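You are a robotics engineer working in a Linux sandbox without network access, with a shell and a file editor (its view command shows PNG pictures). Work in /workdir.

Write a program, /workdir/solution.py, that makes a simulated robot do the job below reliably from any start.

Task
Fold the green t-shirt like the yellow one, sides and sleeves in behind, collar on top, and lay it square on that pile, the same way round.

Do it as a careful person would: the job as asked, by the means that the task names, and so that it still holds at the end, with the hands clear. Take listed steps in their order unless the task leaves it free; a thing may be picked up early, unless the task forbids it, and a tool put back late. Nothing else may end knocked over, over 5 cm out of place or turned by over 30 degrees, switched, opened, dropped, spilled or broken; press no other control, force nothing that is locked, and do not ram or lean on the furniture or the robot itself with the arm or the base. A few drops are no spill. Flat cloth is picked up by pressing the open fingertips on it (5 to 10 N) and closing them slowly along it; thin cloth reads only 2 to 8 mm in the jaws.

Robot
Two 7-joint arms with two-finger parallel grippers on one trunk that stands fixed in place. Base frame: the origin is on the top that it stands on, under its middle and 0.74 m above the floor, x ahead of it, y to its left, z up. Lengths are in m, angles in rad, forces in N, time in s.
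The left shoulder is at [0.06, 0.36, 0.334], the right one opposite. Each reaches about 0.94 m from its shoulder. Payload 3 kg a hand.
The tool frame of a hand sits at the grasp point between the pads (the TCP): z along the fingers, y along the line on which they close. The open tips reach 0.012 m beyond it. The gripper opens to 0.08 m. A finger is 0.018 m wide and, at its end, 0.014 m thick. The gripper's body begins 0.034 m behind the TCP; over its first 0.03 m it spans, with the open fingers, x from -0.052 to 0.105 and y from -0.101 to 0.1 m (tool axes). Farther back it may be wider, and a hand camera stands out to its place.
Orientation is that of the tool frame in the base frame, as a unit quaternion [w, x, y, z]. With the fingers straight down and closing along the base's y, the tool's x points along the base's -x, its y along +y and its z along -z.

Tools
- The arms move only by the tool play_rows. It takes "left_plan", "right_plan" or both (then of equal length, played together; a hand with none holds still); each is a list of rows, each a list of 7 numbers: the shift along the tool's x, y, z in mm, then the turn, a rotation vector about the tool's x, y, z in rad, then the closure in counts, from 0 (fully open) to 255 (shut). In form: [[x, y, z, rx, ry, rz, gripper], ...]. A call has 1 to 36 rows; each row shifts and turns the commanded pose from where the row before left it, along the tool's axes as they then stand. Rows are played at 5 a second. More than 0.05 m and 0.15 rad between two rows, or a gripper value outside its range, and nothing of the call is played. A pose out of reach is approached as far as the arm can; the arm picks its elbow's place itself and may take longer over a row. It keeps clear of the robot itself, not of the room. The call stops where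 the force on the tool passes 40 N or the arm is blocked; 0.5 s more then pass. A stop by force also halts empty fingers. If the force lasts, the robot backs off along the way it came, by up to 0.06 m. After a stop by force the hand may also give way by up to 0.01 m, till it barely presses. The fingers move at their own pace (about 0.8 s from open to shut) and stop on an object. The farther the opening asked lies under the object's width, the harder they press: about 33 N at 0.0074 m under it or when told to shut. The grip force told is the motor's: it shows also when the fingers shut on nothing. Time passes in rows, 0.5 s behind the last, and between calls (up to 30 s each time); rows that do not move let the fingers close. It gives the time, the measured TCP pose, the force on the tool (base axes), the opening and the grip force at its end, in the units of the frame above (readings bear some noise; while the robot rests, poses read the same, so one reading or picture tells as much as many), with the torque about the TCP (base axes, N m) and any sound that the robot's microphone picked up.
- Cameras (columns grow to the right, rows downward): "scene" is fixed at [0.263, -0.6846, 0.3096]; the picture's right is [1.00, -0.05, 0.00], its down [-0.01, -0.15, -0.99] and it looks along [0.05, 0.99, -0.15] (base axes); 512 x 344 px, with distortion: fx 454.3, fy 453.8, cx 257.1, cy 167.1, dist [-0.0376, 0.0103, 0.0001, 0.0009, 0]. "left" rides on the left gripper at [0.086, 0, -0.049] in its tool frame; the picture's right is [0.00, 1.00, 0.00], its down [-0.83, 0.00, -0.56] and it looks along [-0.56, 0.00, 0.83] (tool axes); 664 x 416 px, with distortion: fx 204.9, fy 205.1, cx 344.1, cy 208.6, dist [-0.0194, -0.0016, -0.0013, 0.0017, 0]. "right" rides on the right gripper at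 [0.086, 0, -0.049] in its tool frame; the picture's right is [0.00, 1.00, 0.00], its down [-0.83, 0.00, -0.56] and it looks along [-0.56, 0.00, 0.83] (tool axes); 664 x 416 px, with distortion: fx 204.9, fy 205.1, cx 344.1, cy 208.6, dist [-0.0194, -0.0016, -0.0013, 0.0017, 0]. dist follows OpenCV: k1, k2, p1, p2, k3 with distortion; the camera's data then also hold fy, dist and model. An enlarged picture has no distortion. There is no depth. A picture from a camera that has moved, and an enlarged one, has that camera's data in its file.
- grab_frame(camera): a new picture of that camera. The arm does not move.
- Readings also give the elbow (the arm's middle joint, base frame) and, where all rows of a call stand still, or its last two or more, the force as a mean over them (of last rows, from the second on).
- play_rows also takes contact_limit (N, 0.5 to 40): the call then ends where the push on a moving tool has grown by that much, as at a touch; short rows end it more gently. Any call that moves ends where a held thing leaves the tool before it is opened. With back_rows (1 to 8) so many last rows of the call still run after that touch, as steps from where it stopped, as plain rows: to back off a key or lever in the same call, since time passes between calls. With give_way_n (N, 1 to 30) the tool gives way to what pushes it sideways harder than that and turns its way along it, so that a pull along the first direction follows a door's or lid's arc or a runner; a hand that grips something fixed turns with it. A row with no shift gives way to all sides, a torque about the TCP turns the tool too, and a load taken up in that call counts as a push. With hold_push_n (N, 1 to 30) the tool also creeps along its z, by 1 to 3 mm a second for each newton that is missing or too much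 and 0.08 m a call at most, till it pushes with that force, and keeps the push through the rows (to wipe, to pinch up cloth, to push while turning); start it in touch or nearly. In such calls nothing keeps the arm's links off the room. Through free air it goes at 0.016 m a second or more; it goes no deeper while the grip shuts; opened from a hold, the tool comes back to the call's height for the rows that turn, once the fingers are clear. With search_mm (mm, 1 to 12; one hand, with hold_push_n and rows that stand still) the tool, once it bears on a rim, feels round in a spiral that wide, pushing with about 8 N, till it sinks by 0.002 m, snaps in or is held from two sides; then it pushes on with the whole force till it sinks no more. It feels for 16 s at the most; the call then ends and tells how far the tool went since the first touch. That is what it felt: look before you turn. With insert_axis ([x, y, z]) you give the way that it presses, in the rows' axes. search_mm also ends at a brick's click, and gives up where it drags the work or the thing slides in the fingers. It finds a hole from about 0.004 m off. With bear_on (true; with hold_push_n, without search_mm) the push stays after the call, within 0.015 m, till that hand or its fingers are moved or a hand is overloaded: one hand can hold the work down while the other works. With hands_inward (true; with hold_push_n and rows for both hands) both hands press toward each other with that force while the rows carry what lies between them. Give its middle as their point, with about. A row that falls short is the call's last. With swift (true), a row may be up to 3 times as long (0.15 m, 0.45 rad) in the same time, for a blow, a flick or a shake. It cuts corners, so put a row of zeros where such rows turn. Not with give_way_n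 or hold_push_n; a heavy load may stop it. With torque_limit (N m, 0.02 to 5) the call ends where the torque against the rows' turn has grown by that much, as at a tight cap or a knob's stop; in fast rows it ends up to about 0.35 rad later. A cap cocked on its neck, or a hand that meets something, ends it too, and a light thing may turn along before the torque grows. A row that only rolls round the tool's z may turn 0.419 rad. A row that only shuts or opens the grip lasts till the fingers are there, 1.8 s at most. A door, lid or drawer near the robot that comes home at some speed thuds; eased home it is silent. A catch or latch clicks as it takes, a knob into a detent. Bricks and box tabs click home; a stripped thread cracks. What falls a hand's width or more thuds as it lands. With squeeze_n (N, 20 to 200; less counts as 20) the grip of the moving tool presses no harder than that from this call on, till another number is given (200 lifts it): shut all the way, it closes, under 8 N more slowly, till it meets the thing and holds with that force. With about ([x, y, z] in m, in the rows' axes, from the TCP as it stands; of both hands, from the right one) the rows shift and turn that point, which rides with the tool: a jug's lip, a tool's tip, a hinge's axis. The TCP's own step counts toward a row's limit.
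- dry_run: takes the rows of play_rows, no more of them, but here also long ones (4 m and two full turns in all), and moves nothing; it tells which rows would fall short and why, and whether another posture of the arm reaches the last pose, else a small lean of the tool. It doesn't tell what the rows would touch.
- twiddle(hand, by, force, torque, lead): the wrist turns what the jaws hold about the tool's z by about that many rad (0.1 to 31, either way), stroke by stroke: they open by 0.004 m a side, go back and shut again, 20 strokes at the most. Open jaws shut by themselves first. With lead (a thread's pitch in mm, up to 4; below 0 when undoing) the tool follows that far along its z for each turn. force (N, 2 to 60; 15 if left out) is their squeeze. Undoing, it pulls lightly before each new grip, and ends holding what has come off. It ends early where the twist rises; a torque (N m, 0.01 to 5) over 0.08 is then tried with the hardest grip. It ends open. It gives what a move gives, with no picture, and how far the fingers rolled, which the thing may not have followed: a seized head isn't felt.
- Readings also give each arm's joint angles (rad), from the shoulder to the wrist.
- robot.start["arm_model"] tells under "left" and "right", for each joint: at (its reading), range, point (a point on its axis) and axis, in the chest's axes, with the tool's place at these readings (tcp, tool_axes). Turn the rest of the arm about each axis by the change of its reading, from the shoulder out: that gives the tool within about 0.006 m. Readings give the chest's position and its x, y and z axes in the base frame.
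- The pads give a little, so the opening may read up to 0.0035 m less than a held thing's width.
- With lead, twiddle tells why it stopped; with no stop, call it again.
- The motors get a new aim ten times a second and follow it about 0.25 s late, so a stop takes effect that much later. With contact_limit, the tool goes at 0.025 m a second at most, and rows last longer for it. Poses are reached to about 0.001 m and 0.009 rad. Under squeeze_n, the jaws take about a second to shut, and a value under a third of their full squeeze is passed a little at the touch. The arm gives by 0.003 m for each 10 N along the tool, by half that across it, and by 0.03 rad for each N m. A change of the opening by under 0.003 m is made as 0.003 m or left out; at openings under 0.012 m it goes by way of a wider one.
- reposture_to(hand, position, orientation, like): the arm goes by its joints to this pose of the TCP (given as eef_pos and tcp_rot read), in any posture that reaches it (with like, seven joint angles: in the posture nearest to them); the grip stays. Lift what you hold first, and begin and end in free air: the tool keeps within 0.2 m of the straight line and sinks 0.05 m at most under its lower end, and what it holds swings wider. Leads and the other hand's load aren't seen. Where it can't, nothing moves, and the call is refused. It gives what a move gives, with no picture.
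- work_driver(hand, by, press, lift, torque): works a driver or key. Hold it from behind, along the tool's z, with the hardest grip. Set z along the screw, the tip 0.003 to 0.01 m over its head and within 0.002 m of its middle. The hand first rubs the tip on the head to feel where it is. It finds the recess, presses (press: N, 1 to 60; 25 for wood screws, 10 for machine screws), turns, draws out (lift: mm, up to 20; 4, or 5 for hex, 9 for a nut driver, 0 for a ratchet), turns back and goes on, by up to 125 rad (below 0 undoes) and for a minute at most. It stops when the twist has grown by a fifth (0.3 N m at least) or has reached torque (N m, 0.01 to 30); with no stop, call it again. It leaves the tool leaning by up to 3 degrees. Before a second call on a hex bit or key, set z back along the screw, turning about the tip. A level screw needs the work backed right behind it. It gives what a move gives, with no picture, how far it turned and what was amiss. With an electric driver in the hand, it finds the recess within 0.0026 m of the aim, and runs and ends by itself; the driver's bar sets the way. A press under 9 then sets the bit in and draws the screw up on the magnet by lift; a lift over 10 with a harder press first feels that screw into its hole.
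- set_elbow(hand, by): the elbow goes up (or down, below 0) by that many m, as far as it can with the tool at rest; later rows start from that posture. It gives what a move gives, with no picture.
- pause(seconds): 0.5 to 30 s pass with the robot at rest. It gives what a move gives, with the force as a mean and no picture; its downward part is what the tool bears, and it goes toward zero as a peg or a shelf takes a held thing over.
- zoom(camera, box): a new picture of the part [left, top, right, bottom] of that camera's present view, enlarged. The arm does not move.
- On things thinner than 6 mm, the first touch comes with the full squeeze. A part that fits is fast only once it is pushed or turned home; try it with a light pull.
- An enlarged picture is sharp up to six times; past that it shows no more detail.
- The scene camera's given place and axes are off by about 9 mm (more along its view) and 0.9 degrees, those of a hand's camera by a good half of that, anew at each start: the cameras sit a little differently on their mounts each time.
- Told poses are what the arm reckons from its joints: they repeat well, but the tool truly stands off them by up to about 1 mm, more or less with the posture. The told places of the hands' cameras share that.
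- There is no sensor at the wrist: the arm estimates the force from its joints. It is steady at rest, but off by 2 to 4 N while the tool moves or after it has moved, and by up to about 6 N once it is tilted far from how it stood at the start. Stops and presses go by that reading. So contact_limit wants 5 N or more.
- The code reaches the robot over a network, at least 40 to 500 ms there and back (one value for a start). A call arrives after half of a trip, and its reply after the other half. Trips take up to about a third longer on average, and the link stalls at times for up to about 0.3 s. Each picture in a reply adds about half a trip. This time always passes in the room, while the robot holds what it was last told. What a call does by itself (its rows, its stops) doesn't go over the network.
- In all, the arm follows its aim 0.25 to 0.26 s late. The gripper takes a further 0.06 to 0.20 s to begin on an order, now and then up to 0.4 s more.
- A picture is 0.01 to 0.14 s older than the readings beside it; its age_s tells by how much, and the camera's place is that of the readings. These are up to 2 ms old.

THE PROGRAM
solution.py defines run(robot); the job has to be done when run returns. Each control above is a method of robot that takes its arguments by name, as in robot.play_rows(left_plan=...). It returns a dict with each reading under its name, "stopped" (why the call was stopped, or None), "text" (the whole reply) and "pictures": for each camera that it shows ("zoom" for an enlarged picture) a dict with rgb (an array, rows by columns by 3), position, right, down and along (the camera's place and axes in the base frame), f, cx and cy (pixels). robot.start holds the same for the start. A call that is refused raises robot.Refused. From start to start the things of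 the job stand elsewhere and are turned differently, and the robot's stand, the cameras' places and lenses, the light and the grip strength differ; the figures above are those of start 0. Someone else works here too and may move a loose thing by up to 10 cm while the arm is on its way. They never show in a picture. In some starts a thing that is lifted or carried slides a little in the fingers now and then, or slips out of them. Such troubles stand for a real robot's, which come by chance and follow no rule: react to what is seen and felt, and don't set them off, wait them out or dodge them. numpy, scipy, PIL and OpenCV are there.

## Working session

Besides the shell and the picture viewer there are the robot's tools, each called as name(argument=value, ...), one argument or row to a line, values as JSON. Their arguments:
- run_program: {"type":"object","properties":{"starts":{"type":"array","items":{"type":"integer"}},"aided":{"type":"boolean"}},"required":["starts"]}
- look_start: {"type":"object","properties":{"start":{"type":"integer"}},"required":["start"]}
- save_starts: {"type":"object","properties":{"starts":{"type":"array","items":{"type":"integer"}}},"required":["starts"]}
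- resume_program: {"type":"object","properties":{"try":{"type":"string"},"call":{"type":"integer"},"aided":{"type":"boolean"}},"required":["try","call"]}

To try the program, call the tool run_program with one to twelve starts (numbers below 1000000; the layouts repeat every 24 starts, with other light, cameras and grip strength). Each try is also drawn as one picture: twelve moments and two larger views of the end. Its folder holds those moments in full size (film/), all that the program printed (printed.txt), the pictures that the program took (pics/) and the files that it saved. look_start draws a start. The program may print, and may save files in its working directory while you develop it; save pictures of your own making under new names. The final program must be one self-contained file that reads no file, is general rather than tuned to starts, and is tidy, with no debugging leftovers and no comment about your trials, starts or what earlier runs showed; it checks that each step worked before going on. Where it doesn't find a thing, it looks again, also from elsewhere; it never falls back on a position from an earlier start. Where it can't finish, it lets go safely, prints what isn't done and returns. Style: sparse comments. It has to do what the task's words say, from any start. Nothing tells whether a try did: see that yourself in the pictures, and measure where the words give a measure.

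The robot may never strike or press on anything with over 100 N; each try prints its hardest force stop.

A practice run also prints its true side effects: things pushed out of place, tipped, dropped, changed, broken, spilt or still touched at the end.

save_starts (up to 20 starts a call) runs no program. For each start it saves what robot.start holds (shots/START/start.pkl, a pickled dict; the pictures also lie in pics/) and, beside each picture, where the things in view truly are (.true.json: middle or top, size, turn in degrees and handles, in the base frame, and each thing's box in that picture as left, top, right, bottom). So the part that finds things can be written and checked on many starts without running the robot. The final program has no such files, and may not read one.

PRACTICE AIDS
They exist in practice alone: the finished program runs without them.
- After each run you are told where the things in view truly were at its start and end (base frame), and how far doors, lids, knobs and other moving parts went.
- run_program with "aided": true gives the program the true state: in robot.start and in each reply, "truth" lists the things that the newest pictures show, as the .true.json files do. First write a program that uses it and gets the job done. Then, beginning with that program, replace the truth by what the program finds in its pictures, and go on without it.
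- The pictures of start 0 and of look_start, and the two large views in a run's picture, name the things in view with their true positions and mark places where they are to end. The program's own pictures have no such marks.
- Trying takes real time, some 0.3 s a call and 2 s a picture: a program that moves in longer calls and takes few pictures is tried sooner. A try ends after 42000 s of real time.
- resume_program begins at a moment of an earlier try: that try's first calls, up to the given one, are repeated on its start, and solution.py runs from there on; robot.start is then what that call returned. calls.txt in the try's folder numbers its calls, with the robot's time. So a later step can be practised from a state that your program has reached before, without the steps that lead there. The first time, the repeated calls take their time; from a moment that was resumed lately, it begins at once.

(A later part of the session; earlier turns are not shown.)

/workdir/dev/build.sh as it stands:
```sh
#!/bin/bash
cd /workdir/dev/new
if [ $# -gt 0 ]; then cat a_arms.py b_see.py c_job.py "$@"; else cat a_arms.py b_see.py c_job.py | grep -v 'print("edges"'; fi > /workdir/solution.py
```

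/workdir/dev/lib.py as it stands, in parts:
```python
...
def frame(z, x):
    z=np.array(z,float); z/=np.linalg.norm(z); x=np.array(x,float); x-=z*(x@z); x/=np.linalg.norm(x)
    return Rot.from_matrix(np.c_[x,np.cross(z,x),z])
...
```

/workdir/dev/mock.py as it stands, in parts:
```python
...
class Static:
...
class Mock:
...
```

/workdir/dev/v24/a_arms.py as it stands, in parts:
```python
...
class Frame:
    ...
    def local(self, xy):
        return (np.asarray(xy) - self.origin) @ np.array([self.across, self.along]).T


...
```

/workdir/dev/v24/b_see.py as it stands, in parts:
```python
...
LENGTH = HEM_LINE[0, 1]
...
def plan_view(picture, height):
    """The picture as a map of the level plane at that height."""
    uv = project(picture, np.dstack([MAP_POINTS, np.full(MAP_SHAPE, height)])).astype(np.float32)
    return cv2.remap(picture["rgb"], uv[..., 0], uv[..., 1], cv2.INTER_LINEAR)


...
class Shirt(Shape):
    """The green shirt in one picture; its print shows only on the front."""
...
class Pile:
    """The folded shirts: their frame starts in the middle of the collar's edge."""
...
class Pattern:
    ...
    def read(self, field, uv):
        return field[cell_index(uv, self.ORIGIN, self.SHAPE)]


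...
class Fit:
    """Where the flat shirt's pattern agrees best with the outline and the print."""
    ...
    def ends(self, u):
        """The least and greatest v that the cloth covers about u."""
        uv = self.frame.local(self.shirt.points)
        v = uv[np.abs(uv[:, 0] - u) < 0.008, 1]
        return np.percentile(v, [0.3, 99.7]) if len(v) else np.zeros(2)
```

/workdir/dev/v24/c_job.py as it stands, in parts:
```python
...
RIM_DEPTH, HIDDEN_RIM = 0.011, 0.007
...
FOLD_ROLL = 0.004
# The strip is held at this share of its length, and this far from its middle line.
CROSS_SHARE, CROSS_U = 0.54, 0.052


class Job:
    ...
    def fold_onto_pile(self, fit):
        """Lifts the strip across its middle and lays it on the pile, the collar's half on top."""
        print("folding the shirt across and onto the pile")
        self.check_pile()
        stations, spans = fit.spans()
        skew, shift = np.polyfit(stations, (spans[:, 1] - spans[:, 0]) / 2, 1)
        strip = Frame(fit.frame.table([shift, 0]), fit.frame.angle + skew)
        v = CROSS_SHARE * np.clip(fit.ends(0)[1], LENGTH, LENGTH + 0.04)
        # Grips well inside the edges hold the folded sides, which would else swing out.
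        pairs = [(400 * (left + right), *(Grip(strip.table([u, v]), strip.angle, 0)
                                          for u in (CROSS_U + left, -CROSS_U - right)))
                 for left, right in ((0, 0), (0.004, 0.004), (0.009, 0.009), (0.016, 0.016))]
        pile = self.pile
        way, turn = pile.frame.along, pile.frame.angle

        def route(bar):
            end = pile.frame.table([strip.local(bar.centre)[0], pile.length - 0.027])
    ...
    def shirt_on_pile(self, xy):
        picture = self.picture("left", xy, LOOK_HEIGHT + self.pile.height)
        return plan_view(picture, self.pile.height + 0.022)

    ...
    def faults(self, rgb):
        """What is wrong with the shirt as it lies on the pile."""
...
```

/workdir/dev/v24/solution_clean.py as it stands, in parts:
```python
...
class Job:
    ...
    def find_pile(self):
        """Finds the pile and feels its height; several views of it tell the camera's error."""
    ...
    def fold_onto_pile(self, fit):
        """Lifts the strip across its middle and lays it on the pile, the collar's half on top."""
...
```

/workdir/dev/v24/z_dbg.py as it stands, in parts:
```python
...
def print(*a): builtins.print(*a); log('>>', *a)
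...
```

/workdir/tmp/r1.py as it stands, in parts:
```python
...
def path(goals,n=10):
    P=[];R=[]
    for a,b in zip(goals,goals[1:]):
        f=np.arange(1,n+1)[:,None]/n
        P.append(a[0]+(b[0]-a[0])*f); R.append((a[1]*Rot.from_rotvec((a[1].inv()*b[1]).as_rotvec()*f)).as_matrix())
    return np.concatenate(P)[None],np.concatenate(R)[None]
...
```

View /workdir/tmp/a.png

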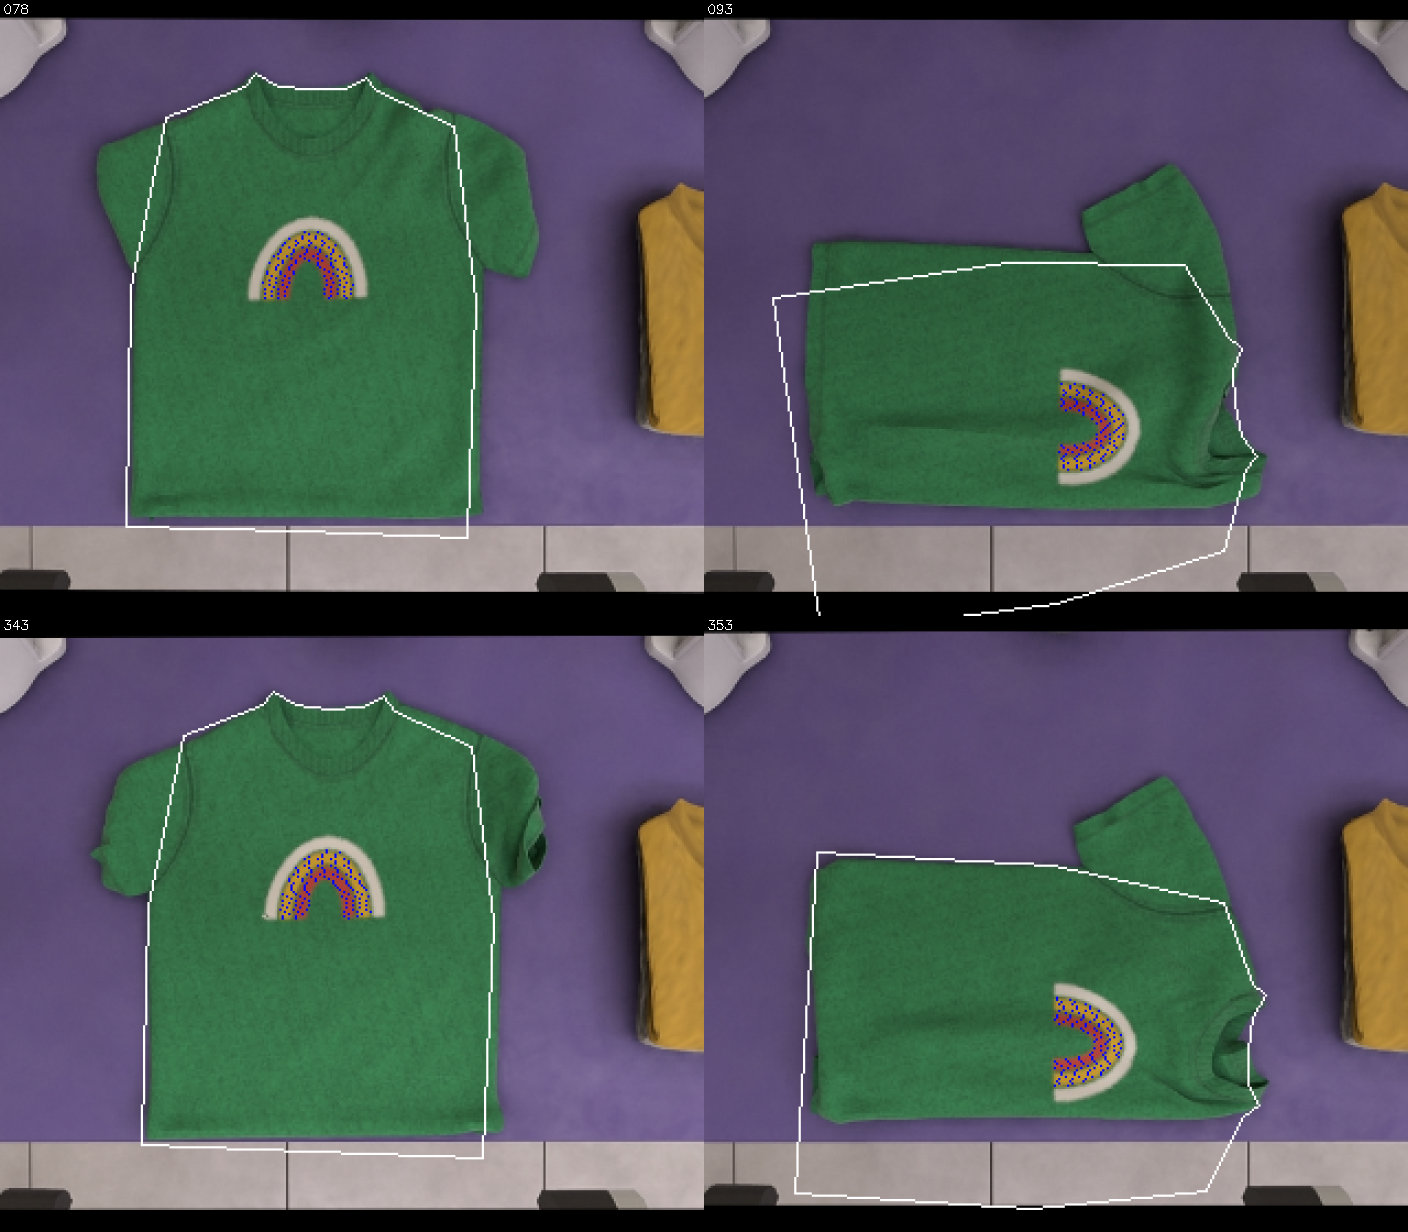

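```bash
cd /workdir/dev; python3 - <<'EOF'
p='new/c_job.py'; s=open(p).read()
a="""# The strip is held at this share of its length, and this far from its middle line.
CROSS_SHARE, CROSS_U = 0.54, 0.052
"""
b="""# The strip is held this far below the print's middle, and this far from its middle line.
CROSS_V, CROSS_U = 0.056, 0.052
# The collar's half takes at least this share of the strip, so that it covers the hem.
LEAST_SHARE = 0.515
"""
assert a in s; s=s.replace(a,b)
a="""        v = CROSS_SHARE * np.clip(fit.ends(0)[1], LENGTH, LENGTH + 0.04)
"""
b="""        v = max(strip.local(fit.shirt.print.mean(0))[1] + CROSS_V,
                LEAST_SHARE * np.clip(fit.ends(0)[1], LENGTH, LENGTH + 0.04))
"""
assert a in s; s=s.replace(a,b)
open(p,'w').write(s)
EOF
ls; ls v24; grep -n "CROSS_SHARE" new/*.py; sed -n '/^class Pile/,/^class /p' new/b_see.py; head -30 mock*.py 2>/dev/null | cut -c1-200
```

```text
base.py
build.sh
cal.py
cloth.py
debug.py
decide.py
e1.py
e10.py
e2.py
e3.py
e4.py
e5.py
e6.py
e7.py
e8.py
e9.py
end.py
ends.py
fits.py
grid.py
hands.py
hemroom.py
kin.py
lib.py
mk.sh
mock.py
mocks.sh
new
one83.py
pk.py
see.py
seq24.py
sheet.py
strip.py
tops.py
tops2.py
v18
v20
v21
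v22
v23
v24
vis.py
x.py
a_arms.py
b_see.py
c_job.py
solution_clean.py
y_dry.py
y_edge.py
z_dbg.py
class Pile:
    """The folded shirts: their frame starts in the middle of the collar's edge."""

    def __init__(self, rgb, height):
        mask = largest(colours(rgb)[2])
        if not 0.02 < mask.sum() * CELL ** 2 < 0.08:
            raise Trouble("the yellow shirt is not in view")
        shape = Shape(mask)
        self.height = height
        self.centre, angle, size = shape.box()
        if size[1] > size[0]:
            angle, size = angle + np.pi / 2, size[::-1]
        self.length, self.width = size
        if shape.area < 0.8 * size.prod() or self.length > 2 * self.width:
            raise Trouble("the yellow shirt is not wholly in view")
        # The shoulders slope, so the collar's end fills less of the rectangle.
        v = Frame(self.centre, angle).local(shape.points)[:, 1]
        if np.sum(v < 0.015 - self.length / 2) > np.sum(v > self.length / 2 - 0.015):
            angle = wrap(angle + np.pi)
        self.frame = Frame(self.centre - direction(angle) * self.length / 2, angle)

    def distance(self, xy):
        beyond = np.abs(self.frame.local(xy) - [0, self.length / 2]) - [self.width / 2, self.length / 2]
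        return np.maximum(beyond[..., 0], beyond[..., 1])

    def ground(self, xy):
        return self.height * (self.distance(xy) < 0.025)


def front_edge(rgb):
    """The x at which the table ends: the first strong change of colour right across the map."""
    seen = rgb.any(-1)
    change = np.abs(cv2.Sobel(cv2.GaussianBlur(rgb.astype(np.float32), (0, 0), 1), -1, 0, 1)).sum(-1)
    change = ndimage.maximum_filter1d(change, 5, axis=0)
    rows = [i for i in range(MAP_SHAPE[0] - 6) if MAP_POINTS[i, 0, 0] > 0.4 and seen[i + 6].sum() > 100]
    strength = np.array([np.median(change[i, seen[i + 6]]) for i in rows])
    if strength.max() < 60:
        raise Trouble("the table's front edge is not in view")
    return MAP_POINTS[rows[np.argmax(strength > 0.7 * strength.max())] + 3, 0, 0]


def mirrored(half):
    return np.r_[half, half[::-1] * [-1, 1]]


def edge_samples(line):
    """Points along both halves of an edge, with their outward normals."""
    rows = []
    for a, b in zip(line, line[1:]):
        count = int(np.ceil(np.linalg.norm(b - a) / 0.016))
        for point in a + (b - a) * (np.arange(count)[:, None] + 0.5) / count:
            normal = np.arctan2(b[1] - a[1], a[0] - b[0])
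            rows += [[*point, normal], [-point[0], point[1], -normal]]
    return np.array(rows)


class Pattern:
import sys,os,pickle,importlib.util,time
import numpy as np,cv2
from scipy.spatial.transform import Rotation as Rot
class Static:
    def __init__(s,seed):
        s.poly=np.array([[0.19,0.2],[0.49,0.2],[0.49,-0.08],[0.55,-0.07],[0.58,-0.17],[0.49,-0.21],[0.19,-0.21],[0.10,-0.17],[0.13,-0.07],[0.19,-0.08]])
    def advance(s,dt,tools): pass
    def width(s,h): return 0.004
    def floor(s,p,R,w): return 0.004
    def force(s,h): return np.zeros(3)
    def draw(s,im,proj): cv2.fillPoly(im,[proj(np.c_[s.poly,np.full(len(s.poly),0.004)]).astype(np.int32)],(45,125,65))
    def truth(s): return {'name':'green t-shirt','own_corners':[[*s.poly[i],0] for i in(0,1,4,7)],'neck':[0.34,-0.22,0],'lies_open':1}
def pile_y(start): return 0.535 if start%24==7 else 0.335 if start%24 in(9,11,13,17,21) else 0.435
class Refused(Exception): pass
def tostate(S,p,R):
    up=R.apply([0,0,-1]); lean=np.arccos(np.clip(up[2],-1,1))*S.unit(up[:2]); u=Rot.from_rotvec([lean[1],-lean[0],0])*R
    return np.r_[p,S.heading(u.apply([-1,0,0])),lean,0]
class Mock:
    Refused=Refused
    def __init__(s,S,start,cloth):
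        s.S=S; d=pickle.load(open(f'/workdir/shots/{start%24}/start.pkl','rb')); s.d=d; s.cloth=cloth
        s.M={h:S.ArmModel(d['arm_model'][h],np.array(d['chest position']),S.SIDE[h]) for h in S.HANDS}
        s.q={h:np.array(d[h+'_joint angles']) for h in S.HANDS}; s.w={h:0.08 for h in S.HANDS}; s.t=0; s.np=0
        if os.environ.get('STATE'):
            r=pickle.load(open(os.environ['STATE'],'rb'))
            for h in S.HANDS:
                s.q[h]=np.array(r[h+'_joint angles']); s.w[h]=r[h+'_grip_width']
        s.dy=pile_y(start)-0.435; s.err=np.random.default_rng(start).normal(size=3)*[0.005,0.005,0.008]; s.cpu=time.process_time(); s.pressed=set()
        s.start=dict(s.read(),arm_model=d['arm_model']); s.start['pictures']={c:s.render(c) for c in('scene','left','right')}
    def pose(s,h):
```

```bash
cd /workdir/dev; cat mocks.sh; cat > chk.py <<'EOF'
import sys,glob,cv2,json,numpy as np,types
sys.path.insert(0,'/workdir/dev')
G={}
for f in ('a_arms','b_see','c_job'): exec(open(f'/workdir/dev/new/{f}.py').read(),G)
globals().update({k:v for k,v in G.items() if not k.startswith('__')})
def load(f):
    j=json.load(open(f[:-4]+'.json')); j['rgb']=cv2.imread(f)[:,:,::-1].copy(); return j
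for d in sorted(glob.glob('/workdir/runs/'+sys.argv[1]+'_start*')):
    z=sorted(glob.glob(d+'/pics/*_zoom.png'))
    sh=Shirt(plan_view(load(z[-3]),0.005)); F=Fit(sh)
    L=np.clip(F.ends(0)[1],LENGTH,LENGTH+0.04)
    print(d[14:],'old v %.3f new %.3f'%(0.54*L,max(F.frame.local(sh.print.mean(0))[1]+CROSS_V,LEAST_SHARE*L)))
    pile=Pile(plan_view(load(z[-2]),0.042-RIM_DEPTH),0.042)
    for up in (0.022,0.014):
        print('   ',up,end=' '); r=Job.faults(types.SimpleNamespace(pile=pile),plan_view(load(z[-1]),0.042+up))
        if r: print('      ',r)
EOF
python3 chk.py 024
```

```text
#!/bin/bash
# usage: mocks.sh kind:start ...
cd /workdir; export OMP_NUM_THREADS=1
printf '%s\n' "$@" | xargs -P2 -I{} bash -c 'a={}; k=${a%:*}; s=${a#*:}; o=$(python3 dev/mock.py $k $s 2>&1 | sed -e "s/hanging the shirt by its //; s/folding the //; s/ side behind//; s/drawing the shirt out by its //; s/shirt across and onto the //" | uniq -c | sed "s/^ *1 //; s/^ *//" | tr "\n" ";" | cut -c1-600); echo "== $a: $o"; grep -E "find_pile" runs/m_start$s/log.txt | cut -c1-120; echo "   infeasible: $(grep -B1 -E "best \[.10[0-9][0-9].0.\]" runs/m_start$s/log.txt | grep -oE "plan [0-9]+ options.*" | grep 10..\\.0 | sed "s/cpu ...//" | sort | uniq -c | tr "\n" ";") repos $(grep -c repo runs/m_start$s/log.txt)"'
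024_start103 old v 0.234 new 0.226
    0.022 edges [-0.001  0.006 -0.001  0.009] flares [0.004 0.007] size [-0.009  0.008] collar -0.005 0.91 0 bulges [0.004 0.003 0.006] angle -0.005
    0.014 edges [0.001 0.007 0.001 0.01 ] flares [0.004 0.009] size [-0.005  0.01 ] collar -0.005 0.90 0 bulges [0.003 0.003 0.007] angle -0.004
024_start72 old v 0.226 new 0.224
    0.022 edges [-0.006  0.     0.     0.007] flares [0.008 0.007] size [-0.013  0.   ] collar 0.002 0.84 0 bulges [0.005 0.003 0.003] angle 0.006
    0.014 edges [-0.005  0.002  0.001  0.009] flares [0.007 0.007] size [-0.01   0.004] collar 0.004 0.85 0 bulges [0.006 0.003 0.003] angle 0.015
024_start74 old v 0.231 new 0.222
    0.022 edges [0.003 0.004 0.004 0.009] flares [0.016 0.003] size [0.    0.006] collar 0.006 0.87 0 bulges [0.007 0.001 0.005] angle -0.014
    0.014 edges [0.005 0.006 0.006 0.011] flares [0.016 0.002] size [0.004 0.009] collar 0.006 0.84 0 bulges [0.007 0.001 0.005] angle -0.017
024_start76 old v 0.235 new 0.230
    0.022 edges [-0.001  0.005  0.004  0.004] flares [0.01  0.001] size [-0.004  0.002] collar 0.014 0.88 0 bulges [0.004 0.002 0.011] angle -0.007
    0.014 edges [0.001 0.007 0.006 0.006] flares [0.01  0.001] size [-0.001  0.006] collar 0.014 0.84 0 bulges [0.005 0.002 0.013] angle 0.005
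024_start77 old v 0.235 new 0.226
    0.022 edges [0.009 0.008 0.004 0.008] flares [0.001 0.003] size [0.006 0.009] collar 0.002 0.92 0 bulges [0.009 0.003 0.006] angle 0.045
    0.014 edges [0.011 0.01  0.006 0.01 ] flares [0.001 0.003] size [0.01  0.013] collar 0.001 0.89 0 bulges [0.009 0.003 0.007] angle 0.051
024_start81 old v 0.230 new 0.226
    0.022 edges [ 0.001 -0.004  0.008  0.012] flares [0.005 0.006] size [0.002 0.001] collar 0.007 0.86 0 bulges [0.006 0.003 0.006] angle 0.002
    0.014 edges [ 0.003 -0.003  0.01   0.014] flares [0.004 0.006] size [0.005 0.005] collar 0.004 0.84 0 bulges [0.005 0.003 0.008] angle 0.007
024_start83 old v 0.228 new 0.224
    0.022 edges [0.001 0.006 0.01  0.009] flares [0.003 0.008] size [0.004 0.008] collar 0.004 0.93 0 bulges [0.006 0.003 0.01 ] angle 0.033
    0.014 edges [0.002 0.007 0.011 0.011] flares [0.003 0.008] size [0.006 0.011] collar 0.006 0.94 0 bulges [0.007 0.003 0.01 ] angle 0.035
024_start86 old v 0.227 new 0.222
    0.022 edges [-0.003  0.006 -0.001  0.005] flares [0.008 0.001] size [-0.012  0.004] collar -0.002 0.84 0 bulges [0.004 0.002 0.005] angle -0.009
    0.014 edges [-0.001  0.006  0.001  0.007] flares [0.008 0.   ] size [-0.008  0.006] collar -0.004 0.86 0 bulges [0.005 0.001 0.007] angle -0.002
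024_start88 old v 0.233 new 0.224
    0.022 edges [ 0.005  0.021 -0.002  0.011] flares [0.012 0.005] size [-0.004  0.024] collar 0.006 0.89 0 bulges [0.007 0.002 0.005] angle 0.050
    0.014 edges [ 0.007  0.023 -0.001  0.013] flares [0.014 0.005] size [-0.001  0.028] collar 0.006 0.86 0 bulges [0.008 0.002 0.005] angle 0.049
       ['it is not the size of the others']
024_start90 old v 0.230 new 0.219
    0.022 edges [0.013 0.015 0.001 0.015] flares [0.017 0.007] size [0.007 0.023] collar 0.018 0.89 0 bulges [0.011 0.002 0.004] angle 0.034
    0.014 edges [0.013 0.017 0.003 0.017] flares [0.016 0.006] size [0.009 0.027] collar 0.016 0.92 0 bulges [0.011 0.003 0.004] angle 0.038
       ['it is not the size of the others']
024_start91 old v 0.235 new 0.224
    0.022 edges [ 0.005  0.012 -0.001  0.013] flares [0.008 0.004] size [-0.003  0.018] collar 0.004 0.92 0 bulges [0.004 0.003 0.007] angle 0.034
    0.014 edges [0.007 0.014 0.001 0.015] flares [0.01  0.004] size [0.001 0.022] collar 0.006 0.89 0 bulges [0.004 0.004 0.007] angle 0.022
024_start93 old v 0.229 new 0.220
    0.022 edges [-0.     0.008  0.011  0.004] flares [0.011 0.005] size [0.004 0.005] collar 0.009 0.87 0 bulges [0.01  0.003 0.005] angle -0.013
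    0.014 edges [0.001 0.01  0.012 0.006] flares [0.012 0.006] size [0.006 0.008] collar 0.008 0.85 0 bulges [0.009 0.003 0.004] angle -0.007
```

```bash
cd /workdir/dev; python3 - <<'EOF'
p='new/c_job.py'; s=open(p).read()
a="return plan_view(picture, self.pile.height + 0.022)"
assert a in s; s=s.replace(a,"return plan_view(picture, self.pile.height + 0.014)")
open(p,'w').write(s)
EOF
grep -l "off the pile" ../runs/*/printed.txt; sed -n '30,200p' mock.py | grep -n "argv\|class \|kind" ; tail -22 mock.py | cut -c1-260; ls new; cat new/y_dry.py | cut -c1-220
```

```text
../runs/018_start0/printed.txt
../runs/018_start1/printed.txt
../runs/018_start10/printed.txt
../runs/018_start2/printed.txt
../runs/018_start3/printed.txt
../runs/018_start4/printed.txt
../runs/021_start17/printed.txt
../runs/021_start20/printed.txt
../runs/021_start29/printed.txt
69:    for start in map(int,sys.argv[2:]):
72:        if sys.argv[1]=='static': cloth=Static(start)
74:            sys.path.insert(0,'/workdir/dev'); import cloth as C; cloth=C.Cloth(start,sys.argv[1],(0.32,pile_y(start)))
        im=np.full((H,W,3),(190,180,175),np.uint8); proj=lambda P:s.S.project(pic,np.asarray(P,float))
        def rect(x0,x1,y0,y1,z,col):
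            v,u=np.indices((H,W)); d=((u-pic['cx'])/pic['f'])[...,None]*pic['right']+((v-pic['cy'])/pic['f'])[...,None]*pic['down']+pic['along']
            t=(z-pic['position'][2])/np.minimum(d[...,2],-1e-6); P=pic['position']+d*t[...,None]
            im[(P[...,0]>x0)&(P[...,0]<x1)&(P[...,1]>y0+s.dy)&(P[...,1]<y1+s.dy)]=col
        rect(-0.2,0.52,-0.73,0.81,0,(112,88,150)); rect(0.205,0.434,0.348,0.537,0.02,(170,160,150)); rect(0.217,0.434,0.34,0.529,0.042,(205,150,50))
        rect(0.205,0.22,0.38,0.39,0.042,(170,120,40)); rect(0.205,0.22,0.48,0.49,0.042,(170,120,40)); rect(0.25,0.27,0.39,0.48,0.042,(170,120,40))
        s.cloth.draw(im,proj,pic) if hasattr(s.cloth,'x') else s.cloth.draw(im,proj)
        told['rgb']=im; return told
    def grab_frame(s,camera,box=None):
        s.tick(0.4); r=s.read(); p=s.render(camera,box); r['pictures']={camera if box is None else 'zoom':p}
        s.np+=1; os.makedirs('pics',exist_ok=True); cv2.imwrite(f'pics/{s.np:03d}_{camera}.png',p['rgb'][:,:,::-1]); return r
    def zoom(s,camera,box): return s.grab_frame(camera,box)
if __name__=='__main__':
    import shutil
    for start in map(int,sys.argv[2:]):
        d=f'/workdir/runs/m_start{start}'; shutil.rmtree(d,ignore_errors=True); os.makedirs(d); os.chdir(d)
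        sp=importlib.util.spec_from_file_location('sol','/workdir/solution.py'); S=importlib.util.module_from_spec(sp); sp.loader.exec_module(S)
        if sys.argv[1]=='static': cloth=Static(start)
        else:
            sys.path.insert(0,'/workdir/dev'); import cloth as C; cloth=C.Cloth(start,sys.argv[1],(0.32,pile_y(start)))
        m=Mock(S,start,cloth); t=time.time(); S.run(m); print('start',start,'sim %.0f real %.0f'%(m.t,time.time()-t),cloth.report() if hasattr(cloth,'report') else '')
a_arms.py
b_see.py
c_job.py
y_dry.py
y_edge.py
z_dbg.py


def run(robot):
    spy = Spy(robot); job = Job(spy); H = job.hands
    rng = np.random.default_rng(START); out = []
    for n in range(45):
        if n % 3 < 2:
            c = np.array([rng.uniform(0.33, 0.44), rng.uniform(-0.1, 0.05)]); turn = rng.choice([-1, 1]) * np.pi / 2 + rng.uniform(-0.15, 0.15); z = 0.03
            leans = {h: rng.choice([0, 0.12, 0.25, 0.38]) * SIDE[h] * direction(turn + np.pi / 2) + rng.choice([0, 0, 0.15]) * np.array([0, SIDE[h]]) for h in HANDS}
        else:
            c = np.array([rng.uniform(0.23, 0.43), rng.choice([0.35, 0.435, 0.535, 0.1])]); turn = 0; z = 0.075 + 0.43 - c[0]
            leans = {h: LEANS[rng.integers(25)] * 0.6 + [0.4, 0] for h in HANDS}
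        def at(half, z):
            return {h: state(c + SIDE[h] * half * direction(turn + np.pi / 2), z, turn - SIDE[h] * np.pi / 2, leans[h], 0.04) for h in HANDS}
        S = {}
        for h in HANDS:
            a = H.state(h); w = at(0.05, 0.28)[h]; w[1] += 0.2 * SIDE[h]; w[0] = max(w[0], 0.36)
            S[h] = np.r_[np.linspace(a, w, 9), np.linspace(w, at(0.12, z)[h], 7)[1:], np.linspace(at(0.12, z)[h], at(0.03, z)[h], 19)[1:]]
        rows = {h + '_plan': [rows_between(a, b, 1)[0].tolist() for a, b in zip(S[h], S[h][1:])] for h in HANDS}
        try: text = robot.dry_run(**rows)['text']
        except robot.Refused as e: text = 'REFUSED ' + str(e)
        out.append((S, text, {h: H.joints(h) for h in HANDS}))
        if n < 3: builtins.print(text)
    pickle.dump(out, open('dry.pkl', 'wb'))
    try:
        job.find_pile(); s = job.look(); Fit(s)
        builtins.print(open('log.txt').read())
    except Exception as e:
        builtins.print(open('log.txt').read(), repr(e))
```

```bash
cd /workdir; grep -n "kind\|mode" dev/cloth.py | head; dev/build.sh; md5sum solution.py; diff solution.py dev/v24/solution_clean.py; python3 -m pyflakes solution.py 2>&1 | head; for r in 021_start17 021_start20 021_start29; do echo == $r; cut -c1-150 runs/$r/printed.txt | tail -8; done
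```

```text
7:    def __init__(s,start,kind,pile=None):
25:        a={'near':0,'far':np.pi,'heap':0,'down':np.pi,'hemfar':0}[kind]+rng.normal()*0.05; al=np.array([np.cos(a),np.sin(a)]); ac=np.array([-al[1],al[0]])*(-1 if kind in('down','hemfar') else 1)
26:        s.x=np.c_[np.array([0.32 if kind!='hemfar' else 0.28,0.0])+uv[:,:1]*ac+(uv[:,1:]-0.21)*al,np.full(len(uv),0.002)]
27:        if kind=='heap':
88f08009a8c96908c1b56817ab25df44  solution.py
777,780c777,778
< # The strip is held this far below the print's middle, and this far from its middle line.
< CROSS_V, CROSS_U = 0.056, 0.052
< # The collar's half takes at least this share of the strip, so that it covers the hem.
< LEAST_SHARE = 0.515
---
> # The strip is held at this share of its length, and this far from its middle line.
> CROSS_SHARE, CROSS_U = 0.54, 0.052
1244,1245c1242
<         v = max(strip.local(fit.shirt.print.mean(0))[1] + CROSS_V,
<                 LEAST_SHARE * np.clip(fit.ends(0)[1], LENGTH, LENGTH + 0.04))
---
>         v = CROSS_SHARE * np.clip(fit.ends(0)[1], LENGTH, LENGTH + 0.04)
1306c1303
<         return plan_view(picture, self.pile.height + 0.014)
---
>         return plan_view(picture, self.pile.height + 0.022)
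python3.13: No module named pyflakes
== 021_start17
hanging the shirt by its hem
folding the first side behind
folding the second side behind
folding the shirt across and onto the pile
edges [ 0.005  0.    -0.004  0.001] size [-0.005 -0.006] collar -0.016 0.67 0 bulges [0.005 0.006 0.015] angle 0.094
edges [ 0.006 -0.002 -0.009  0.003] size [-0.011 -0.006] collar -0.010 0.68 0 bulges [0.006 0.005 0.006] angle 0.062
taking the shirt off the pile
not done: something sticks out
== 021_start20
folding the second side behind
folding the shirt across and onto the pile
edges [ 0.013  0.008 -0.001 -0.002] size [ 0.005 -0.001] collar -0.005 0.85 0 bulges [0.008 0.003 0.006] angle 0.072
setback: 542 is not a number from 0 to 512
taking the shirt off the pile
drawing the shirt out by its tips
hanging the shirt by its top
not done: the shirt is not folded and not on the pile
== 021_start29
folding the shirt across and onto the pile
edges [0.001 0.004 0.03  0.003] size [ 0.024 -0.   ] collar -0.004 0.88 0 bulges [0.002 0.002 0.016] angle -0.015
setback: 521 is not a number from 0 to 512
taking the shirt off the pile
drawing the shirt out by its tips
hanging the shirt by its top
setback: the top of the shirt is not spread
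not done: the shirt is not folded and not on the pile
```

```bash
cd /workdir; mkdir -p dev/v25; cp dev/new/*.py dev/v25/; cp solution.py dev/v25/solution_clean.py; export OMP_NUM_THREADS=1; (timeout 500 python3 dev/mock.py near 1 > tmp/m1.txt 2>&1 &  timeout 500 python3 dev/mock.py near 13 > tmp/m2.txt 2>&1; wait); tail -n 12 tmp/m1.txt tmp/m2.txt | cut -c1-200; md5sum solution.py
```

```text
==> tmp/m1.txt <==
drawing the shirt out by its tips
drawing the shirt out by its tips
hanging the shirt by its top
hanging the shirt by its hem
drawing the shirt out by its tips
drawing the shirt out by its tips
drawing the shirt out by its tips
drawing the shirt out by its tips
drawing the shirt out by its tips
drawing the shirt out by its tips
not done: the shirt is not folded and not on the pile
start 1 sim 1036 real 147 

==> tmp/m2.txt <==
drawing the shirt out by its tips
hanging the shirt by its top
drawing the shirt out by its tips
hanging the shirt by its top
drawing the shirt out by its tips
hanging the shirt by its top
drawing the shirt out by its tips
drawing the shirt out by its tips
drawing the shirt out by its tips
drawing the shirt out by its tips
not done: the shirt is not folded and not on the pile
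start 13 sim 1034 real 130 
88f08009a8c96908c1b56817ab25df44  solution.py
```

```bash
cd /workdir; export OMP_NUM_THREADS=1; sed "s#/workdir/solution.py#/workdir/dev/v24/solution_clean.py#; s#m_start{start}#m_old{start}#" dev/mock.py > tmp/mock_old.py; (timeout 500 python3 tmp/mock_old.py near 1 > tmp/m3.txt 2>&1 &
cat > tmp/direct.py <<'EOF'
import sys,os,glob,json,cv2,importlib.util,numpy as np
sys.path.insert(0,'/workdir/dev'); import mock as M
sp=importlib.util.spec_from_file_location('sol','/workdir/solution.py'); S=importlib.util.module_from_spec(sp); sp.loader.exec_module(S)
def load(f):
    j=json.load(open(f[:-4]+'.json')); j['rgb']=cv2.imread(f)[:,:,::-1].copy(); return j
os.makedirs('/workdir/tmp/direct',exist_ok=True); os.chdir('/workdir/tmp/direct')
for start in (88,90,81,103):
    m=M.Mock(S,start,M.Static(start)); job=S.Job(m); job.find_pile()
    z=sorted(glob.glob(f'/workdir/runs/024_start{start}/pics/*_zoom.png'))
    fit=S.Fit(S.Shirt(S.plan_view(load(z[-3]),0.005)))
    job.fold_onto_pile(fit); print(start,'ran, laid =',job.laid,'t %.0f'%m.t)
EOF
timeout 500 python3 tmp/direct.py; wait); diff tmp/m1.txt tmp/m3.txt
```

```text
27c27
< start 1 sim 1036 real 147 
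---
> start 1 sim 1036 real 148 Traceback (most recent call last):
  File "/workdir/tmp/direct.py", line 8, in <module>
    m=M.Mock(S,start,M.Static(start)); job=S.Job(m); job.find_pile()
                                                     ~~~~~~~~~~~~~^^
  File "/workdir/solution.py", line 1024, in find_pile
    height = self.feel_top(centre + [0.04, 0], seen)
  File "/workdir/solution.py", line 1008, in feel_top
    raise Trouble("the pile is not where it was seen")
sol.Trouble: the pile is not where it was seen
```

```bash
cd /workdir; export OMP_NUM_THREADS=1; sed -i 's/job=S.Job(m); job.find_pile()/job=S.Job(m); job.feel_top=lambda xy,g:0.042; job.find_pile()/' tmp/direct.py; timeout 500 python3 tmp/direct.py
```

```text
folding the shirt across and onto the pile
88 ran, laid = True t 56
folding the shirt across and onto the pile
90 ran, laid = True t 56
folding the shirt across and onto the pile
81 ran, laid = True t 51
folding the shirt across and onto the pile
103 ran, laid = True t 57
```

run_program(
  starts=[97,99,102,104,106,108,109,111,113,116,118,119],
  aided=false,
)

```text
start 97: the program ran to its end; ended at 273 s after 89 calls; force stops 2, the hardest at 56 N; side effects: none; picture: runs/025_start97/film.png
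truly, at the start (base frame, m): green t-shirt middle [0.287, 0.082, 0.022], its own corners (two of the hem, then the upper outer ends) [[0.34, 0.098, 0.003], [0.282, 0.076, 0.002], [0.262, 0.147, 0.001], [0.315, -0.038, 0.002]], the middle of its top edge [0.236, 0.053, 0.002], 22% lying open; folded yellow t-shirt middle [0.319, 0.435, 0.031], turned 91.0 degrees; folded cream t-shirt middle [0.32, 0.444, 0.01], turned 89.0 degrees
truly, at the end (base frame, m): green t-shirt middle [0.333, 0.443, 0.054], its own corners (two of the hem, then the upper outer ends) [[0.229, 0.388, 0.05], [0.247, 0.482, 0.045], [0.265, 0.409, 0.048], [0.297, 0.491, 0.065]], the middle of its top edge [0.219, 0.448, 0.043], 27% lying open; folded yellow t-shirt middle [0.318, 0.435, 0.031], turned 91.0 degrees; folded cream t-shirt middle [0.319, 0.443, 0.01], turned 89.0 degrees
drawing the shirt out by its tips
hanging the shirt by its top
hanging the shirt by its hem
folding the first side behind
folding the second side behind
folding the shirt across and onto the pile
done: the shirt lies folded on the pile

start 99: the program ran to its end; ended at 450 s after 132 calls; force stops 14, the hardest at 64 N; side effects: none; picture: runs/025_start99/film.png
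truly, at the start (base frame, m): green t-shirt middle [0.267, -0.006, 0.022], its own corners (two of the hem, then the upper outer ends) [[0.321, 0.008, 0.003], [0.262, -0.01, 0.002], [0.247, 0.061, 0.001], [0.289, -0.127, 0.001]], the middle of its top edge [0.216, -0.031, 0.002], 22% lying open; folded yellow t-shirt middle [0.319, 0.435, 0.031], turned 91.0 degrees; folded cream t-shirt middle [0.32, 0.443, 0.01], turned 89.0 degrees
truly, at the end (base frame, m): green t-shirt middle [0.335, 0.429, 0.055], its own corners (two of the hem, then the upper outer ends) [[0.25, 0.385, 0.047], [0.237, 0.501, 0.045], [0.293, 0.401, 0.065], [0.283, 0.419, 0.068]], the middle of its top edge [0.225, 0.434, 0.045], 28% lying open; folded yellow t-shirt middle [0.318, 0.435, 0.031], turned 91.0 degrees; folded cream t-shirt middle [0.319, 0.443, 0.01], turned 89.0 degrees
drawing the shirt out by its tips
hanging the shirt by its top
hanging the shirt by its hem
folding the first side behind
setback: a move was cut short
hanging the shirt by its top
hanging the shirt by its hem
folding the first side behind
folding the second side behind
folding the shirt across and onto the pile
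done: the shirt lies folded on the pile

start 102: the program ran to its end; ended at 581 s after 174 calls; force stops 3, the hardest at 57 N; side effects: none; picture: runs/025_start102/film.png
truly, at the start (base frame, m): green t-shirt middle [0.277, 0.017, 0.022], its own corners (two of the hem, then the upper outer ends) [[0.32, 0.053, 0.003], [0.274, 0.011, 0.002], [0.23, 0.069, 0.001], [0.348, -0.083, 0.002]], the middle of its top edge [0.241, -0.028, 0.002], 22% lying open; folded yellow t-shirt middle [0.319, 0.435, 0.031], turned 91.0 degrees; folded cream t-shirt middle [0.32, 0.443, 0.01], turned 89.0 degrees
truly, at the end (base frame, m): green t-shirt middle [0.334, 0.431, 0.057], its own corners (two of the hem, then the upper outer ends) [[0.232, 0.347, 0.045], [0.24, 0.472, 0.044], [0.294, 0.378, 0.061], [0.308, 0.428, 0.056]], the middle of its top edge [0.228, 0.445, 0.045], 27% lying open; folded yellow t-shirt middle [0.319, 0.435, 0.031], turned 91.0 degrees; folded cream t-shirt middle [0.319, 0.443, 0.01], turned 89.0 degrees
drawing the shirt out by its tips
hanging the shirt by its top
hanging the shirt by its hem
folding the first side behind
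setback: a move was cut short
folding the first side behind
folding the second side behind
drawing the shirt out by its tips
hanging the shirt by its top
hanging the shirt by its hem
folding the first side behind
folding the second side behind
folding the shirt across and onto the pile
done: the shirt lies folded on the pile

start 104: the program ran to its end; ended at 263 s after 87 calls; force stops 0; side effects: none; picture: runs/025_start104/film.png
truly, at the start (base frame, m): green t-shirt middle [0.313, 0.056, 0.022], its own corners (two of the hem, then the upper outer ends) [[0.368, 0.061, 0.003], [0.307, 0.052, 0.002], [0.303, 0.126, 0.001], [0.315, -0.067, 0.002]], the middle of its top edge [0.258, 0.039, 0.002], 22% lying open; folded yellow t-shirt middle [0.319, 0.435, 0.031], turned 91.0 degrees; folded cream t-shirt middle [0.32, 0.443, 0.01], turned 89.0 degrees
truly, at the end (base frame, m): green t-shirt middle [0.332, 0.439, 0.055], its own corners (two of the hem, then the upper outer ends) [[0.245, 0.361, 0.043], [0.245, 0.466, 0.045], [0.293, 0.442, 0.046], [0.268, 0.479, 0.069]], the middle of its top edge [0.217, 0.445, 0.043], 27% lying open; folded yellow t-shirt middle [0.319, 0.435, 0.031], turned 91.0 degrees; folded cream t-shirt middle [0.319, 0.443, 0.01], turned 89.0 degrees
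drawing the shirt out by its tips
hanging the shirt by its top
hanging the shirt by its hem
folding the first side behind
folding the second side behind
folding the shirt across and onto the pile
done: the shirt lies folded on the pile

start 106: the program ran to its end; ended at 315 s after 98 calls; force stops 2, the hardest at 46 N; side effects: none; picture: runs/025_start106/film.png
truly, at the start (base frame, m): green t-shirt middle [0.273, 0.108, 0.022], its own corners (two of the hem, then the upper outer ends) [[0.319, 0.139, 0.003], [0.269, 0.101, 0.002], [0.23, 0.164, 0.001], [0.335, 0.002, 0.002]], the middle of its top edge [0.233, 0.066, 0.002], 22% lying open; folded yellow t-shirt middle [0.319, 0.435, 0.031], turned 91.0 degrees; folded cream t-shirt middle [0.32, 0.443, 0.01], turned 89.0 degrees
truly, at the end (base frame, m): green t-shirt middle [0.326, 0.442, 0.056], its own corners (two of the hem, then the upper outer ends) [[0.255, 0.404, 0.044], [0.239, 0.494, 0.049], [0.256, 0.403, 0.058], [0.279, 0.457, 0.047]], the middle of its top edge [0.221, 0.456, 0.043], 26% lying open; folded yellow t-shirt middle [0.318, 0.435, 0.031], turned 91.0 degrees; folded cream t-shirt middle [0.319, 0.443, 0.01], turned 89.0 degrees
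drawing the shirt out by its tips
hanging the shirt by its top
hanging the shirt by its hem
folding the first side behind
folding the second side behind
folding the shirt across and onto the pile
done: the shirt lies folded on the pile

start 108: the program ran to its end; ended at 269 s after 88 calls; force stops 1, the hardest at 60 N; side effects: none; picture: runs/025_start108/film.png
truly, at the start (base frame, m): green t-shirt middle [0.288, 0.069, 0.022], its own corners (two of the hem, then the upper outer ends) [[0.337, 0.095, 0.003], [0.284, 0.063, 0.002], [0.252, 0.13, 0.001], [0.337, -0.044, 0.002]], the middle of its top edge [0.244, 0.032, 0.002], 22% lying open; folded yellow t-shirt middle [0.319, 0.435, 0.031], turned 91.0 degrees; folded cream t-shirt middle [0.32, 0.443, 0.01], turned 89.0 degrees
truly, at the end (base frame, m): green t-shirt middle [0.331, 0.432, 0.057], its own corners (two of the hem, then the upper outer ends) [[0.251, 0.409, 0.045], [0.243, 0.46, 0.045], [0.292, 0.39, 0.071], [0.304, 0.386, 0.062]], the middle of its top edge [0.217, 0.447, 0.043], 27% lying open; folded yellow t-shirt middle [0.319, 0.435, 0.031], turned 91.0 degrees; folded cream t-shirt middle [0.319, 0.443, 0.01], turned 89.0 degrees
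drawing the shirt out by its tips
hanging the shirt by its top
hanging the shirt by its hem
folding the first side behind
folding the second side behind
folding the shirt across and onto the pile
done: the shirt lies folded on the pile

start 109: the program ran to its end; ended at 293 s after 94 calls; force stops 5, the hardest at 67 N; side effects: none; picture: runs/025_start109/film.png
truly, at the start (base frame, m): green t-shirt middle [0.276, -0.068, 0.022], its own corners (two of the hem, then the upper outer ends) [[0.316, -0.03, 0.003], [0.274, -0.075, 0.002], [0.225, -0.02, 0.001], [0.355, -0.162, 0.002]], the middle of its top edge [0.244, -0.116, 0.002], 22% lying open
truly, at the end (base frame, m): green t-shirt middle [0.333, 0.341, 0.055], its own corners (two of the hem, then the upper outer ends) [[0.241, 0.283, 0.047], [0.234, 0.392, 0.046], [0.281, 0.317, 0.047], [0.28, 0.379, 0.058]], the middle of its top edge [0.221, 0.355, 0.043], 27% lying open; folded yellow t-shirt middle [0.319, 0.335, 0.031], turned 91.0 degrees; folded cream t-shirt middle [0.319, 0.343, 0.01], turned 89.0 degrees
drawing the shirt out by its tips
hanging the shirt by its top
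hanging the shirt by its hem
folding the first side behind
folding the second side behind
folding the shirt across and onto the pile
done: the shirt lies folded on the pile

start 111: the program ran to its end; ended at 1006 s after 334 calls; force stops 1, the hardest at 51 N; side effects: none; picture: runs/025_start111/film.png
truly, at the start (base frame, m): green t-shirt middle [0.253, 0.066, 0.022], its own corners (two of the hem, then the upper outer ends) [[0.306, 0.082, 0.003], [0.248, 0.061, 0.002], [0.229, 0.132, 0.001], [0.28, -0.054, 0.002]], the middle of its top edge [0.202, 0.038, 0.002], 22% lying open; folded yellow t-shirt middle [0.319, 0.435, 0.031], turned 91.0 degrees; folded cream t-shirt middle [0.32, 0.443, 0.01], turned 89.0 degrees
truly, at the end (base frame, m): green t-shirt middle [0.381, -0.016, 0.007], its own corners (two of the hem, then the upper outer ends) [[0.426, -0.254, 0.002], [0.236, -0.017, 0.023], [0.459, 0.215, 0.009], [0.234, -0.161, 0.004]], the middle of its top edge [0.291, 0.095, 0.002], 57% lying open; folded yellow t-shirt middle [0.318, 0.435, 0.031], turned 91.0 degrees; folded cream t-shirt middle [0.319, 0.443, 0.01], turned 89.0 degrees
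drawing the shirt out by its tips
drawing the shirt out by its tips
hanging the shirt by its top
drawing the shirt out by its tips
drawing the shirt out by its tips
hanging the shirt by its top
hanging the shirt by its hem
drawing the shirt out by its tips
drawing the shirt out by its tips
drawing the shirt out by its tips
hanging the shirt by its top
hanging the shirt by its hem
drawing the shirt out by its tips
hanging the shirt by its top
drawing the shirt out by its tips
not done: the shirt is not folded and not on the pile

start 113: the program ran to its end; ended at 281 s after 101 calls; force stops 0; side effects: none; picture: runs/025_start113/film.png
truly, at the start (base frame, m): green t-shirt middle [0.254, -0.037, 0.022], its own corners (two of the hem, then the upper outer ends) [[0.31, -0.034, 0.003], [0.248, -0.041, 0.002], [0.247, 0.033, 0.001], [0.253, -0.16, 0.002]], the middle of its top edge [0.199, -0.052, 0.002], 22% lying open; folded yellow t-shirt middle [0.319, 0.335, 0.031], turned 91.0 degrees; folded cream t-shirt middle [0.32, 0.343, 0.01], turned 89.0 degrees
truly, at the end (base frame, m): green t-shirt middle [0.333, 0.337, 0.055], its own corners (two of the hem, then the upper outer ends) [[0.239, 0.292, 0.05], [0.242, 0.395, 0.047], [0.296, 0.303, 0.049], [0.288, 0.385, 0.061]], the middle of its top edge [0.224, 0.339, 0.044], 27% lying open; folded yellow t-shirt middle [0.319, 0.333, 0.031], turned 91.0 degrees; folded cream t-shirt middle [0.319, 0.343, 0.01], turned 89.0 degrees
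drawing the shirt out by its tips
hanging the shirt by its hem
hanging the shirt by its top
hanging the shirt by its hem
folding the first side behind
folding the second side behind
folding the shirt across and onto the pile
done: the shirt lies folded on the pile

start 116: the program ran to its end; ended at 267 s after 89 calls; force stops 0; side effects: none; picture: runs/025_start116/film.png
truly, at the start (base frame, m): green t-shirt middle [0.28, 0.074, 0.022], its own corners (two of the hem, then the upper outer ends) [[0.317, 0.116, 0.003], [0.279, 0.067, 0.002], [0.225, 0.117, 0.001], [0.367, -0.013, 0.002]], the middle of its top edge [0.253, 0.023, 0.002], 22% lying open; folded yellow t-shirt middle [0.319, 0.435, 0.031], turned 91.0 degrees; folded cream t-shirt middle [0.32, 0.443, 0.01], turned 89.0 degrees
truly, at the end (base frame, m): green t-shirt middle [0.331, 0.433, 0.055], its own corners (two of the hem, then the upper outer ends) [[0.236, 0.39, 0.052], [0.244, 0.469, 0.049], [0.289, 0.435, 0.046], [0.279, 0.472, 0.064]], the middle of its top edge [0.222, 0.439, 0.043], 26% lying open; folded yellow t-shirt middle [0.318, 0.435, 0.031], turned 91.0 degrees; folded cream t-shirt middle [0.319, 0.443, 0.01], turned 89.0 degrees
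drawing the shirt out by its tips
hanging the shirt by its top
hanging the shirt by its hem
folding the first side behind
folding the second side behind
folding the shirt across and onto the pile
done: the shirt lies folded on the pile

start 118: the program ran to its end; ended at 300 s after 92 calls; force stops 1, the hardest at 48 N; side effects: none; picture: runs/025_start118/film.png
truly, at the start (base frame, m): green t-shirt middle [0.281, 0.091, 0.022], its own corners (two of the hem, then the upper outer ends) [[0.335, 0.105, 0.003], [0.276, 0.086, 0.002], [0.26, 0.158, 0.001], [0.303, -0.03, 0.002]], the middle of its top edge [0.23, 0.065, 0.002], 22% lying open; folded yellow t-shirt middle [0.319, 0.435, 0.031], turned 91.0 degrees; folded cream t-shirt middle [0.32, 0.443, 0.01], turned 89.0 degrees
truly, at the end (base frame, m): green t-shirt middle [0.332, 0.437, 0.055], its own corners (two of the hem, then the upper outer ends) [[0.254, 0.392, 0.047], [0.234, 0.485, 0.048], [0.288, 0.405, 0.053], [0.258, 0.457, 0.053]], the middle of its top edge [0.222, 0.45, 0.043], 28% lying open; folded yellow t-shirt middle [0.319, 0.435, 0.031], turned 91.0 degrees; folded cream t-shirt middle [0.319, 0.443, 0.01], turned 89.0 degrees
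drawing the shirt out by its tips
hanging the shirt by its top
hanging the shirt by its hem
folding the first side behind
folding the second side behind
folding the shirt across and onto the pile
done: the shirt lies folded on the pile

start 119: the program ran to its end; ended at 285 s after 99 calls; force stops 3, the hardest at 53 N; side effects: none; picture: runs/025_start119/film.png
truly, at the start (base frame, m): green t-shirt middle [0.231, 0.056, 0.022], its own corners (two of the hem, then the upper outer ends) [[0.278, 0.086, 0.003], [0.228, 0.05, 0.002], [0.19, 0.113, 0.001], [0.291, -0.052, 0.002]], the middle of its top edge [0.19, 0.015, 0.002], 21% lying open; folded yellow t-shirt middle [0.319, 0.435, 0.031], turned 91.0 degrees; folded cream t-shirt middle [0.32, 0.443, 0.01], turned 89.0 degrees
truly, at the end (base frame, m): green t-shirt middle [0.336, 0.428, 0.057], its own corners (two of the hem, then the upper outer ends) [[0.277, 0.402, 0.044], [0.255, 0.486, 0.045], [0.321, 0.375, 0.061], [0.284, 0.446, 0.066]], the middle of its top edge [0.221, 0.434, 0.043], 26% lying open; folded yellow t-shirt middle [0.319, 0.435, 0.031], turned 91.0 degrees; folded cream t-shirt middle [0.319, 0.443, 0.01], turned 89.0 degrees
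drawing the shirt out by its tips
hanging the shirt by its top
hanging the shirt by its hem
folding the first side behind
folding the second side behind
folding the shirt across and onto the pile
done: the shirt lies folded on the pile
```

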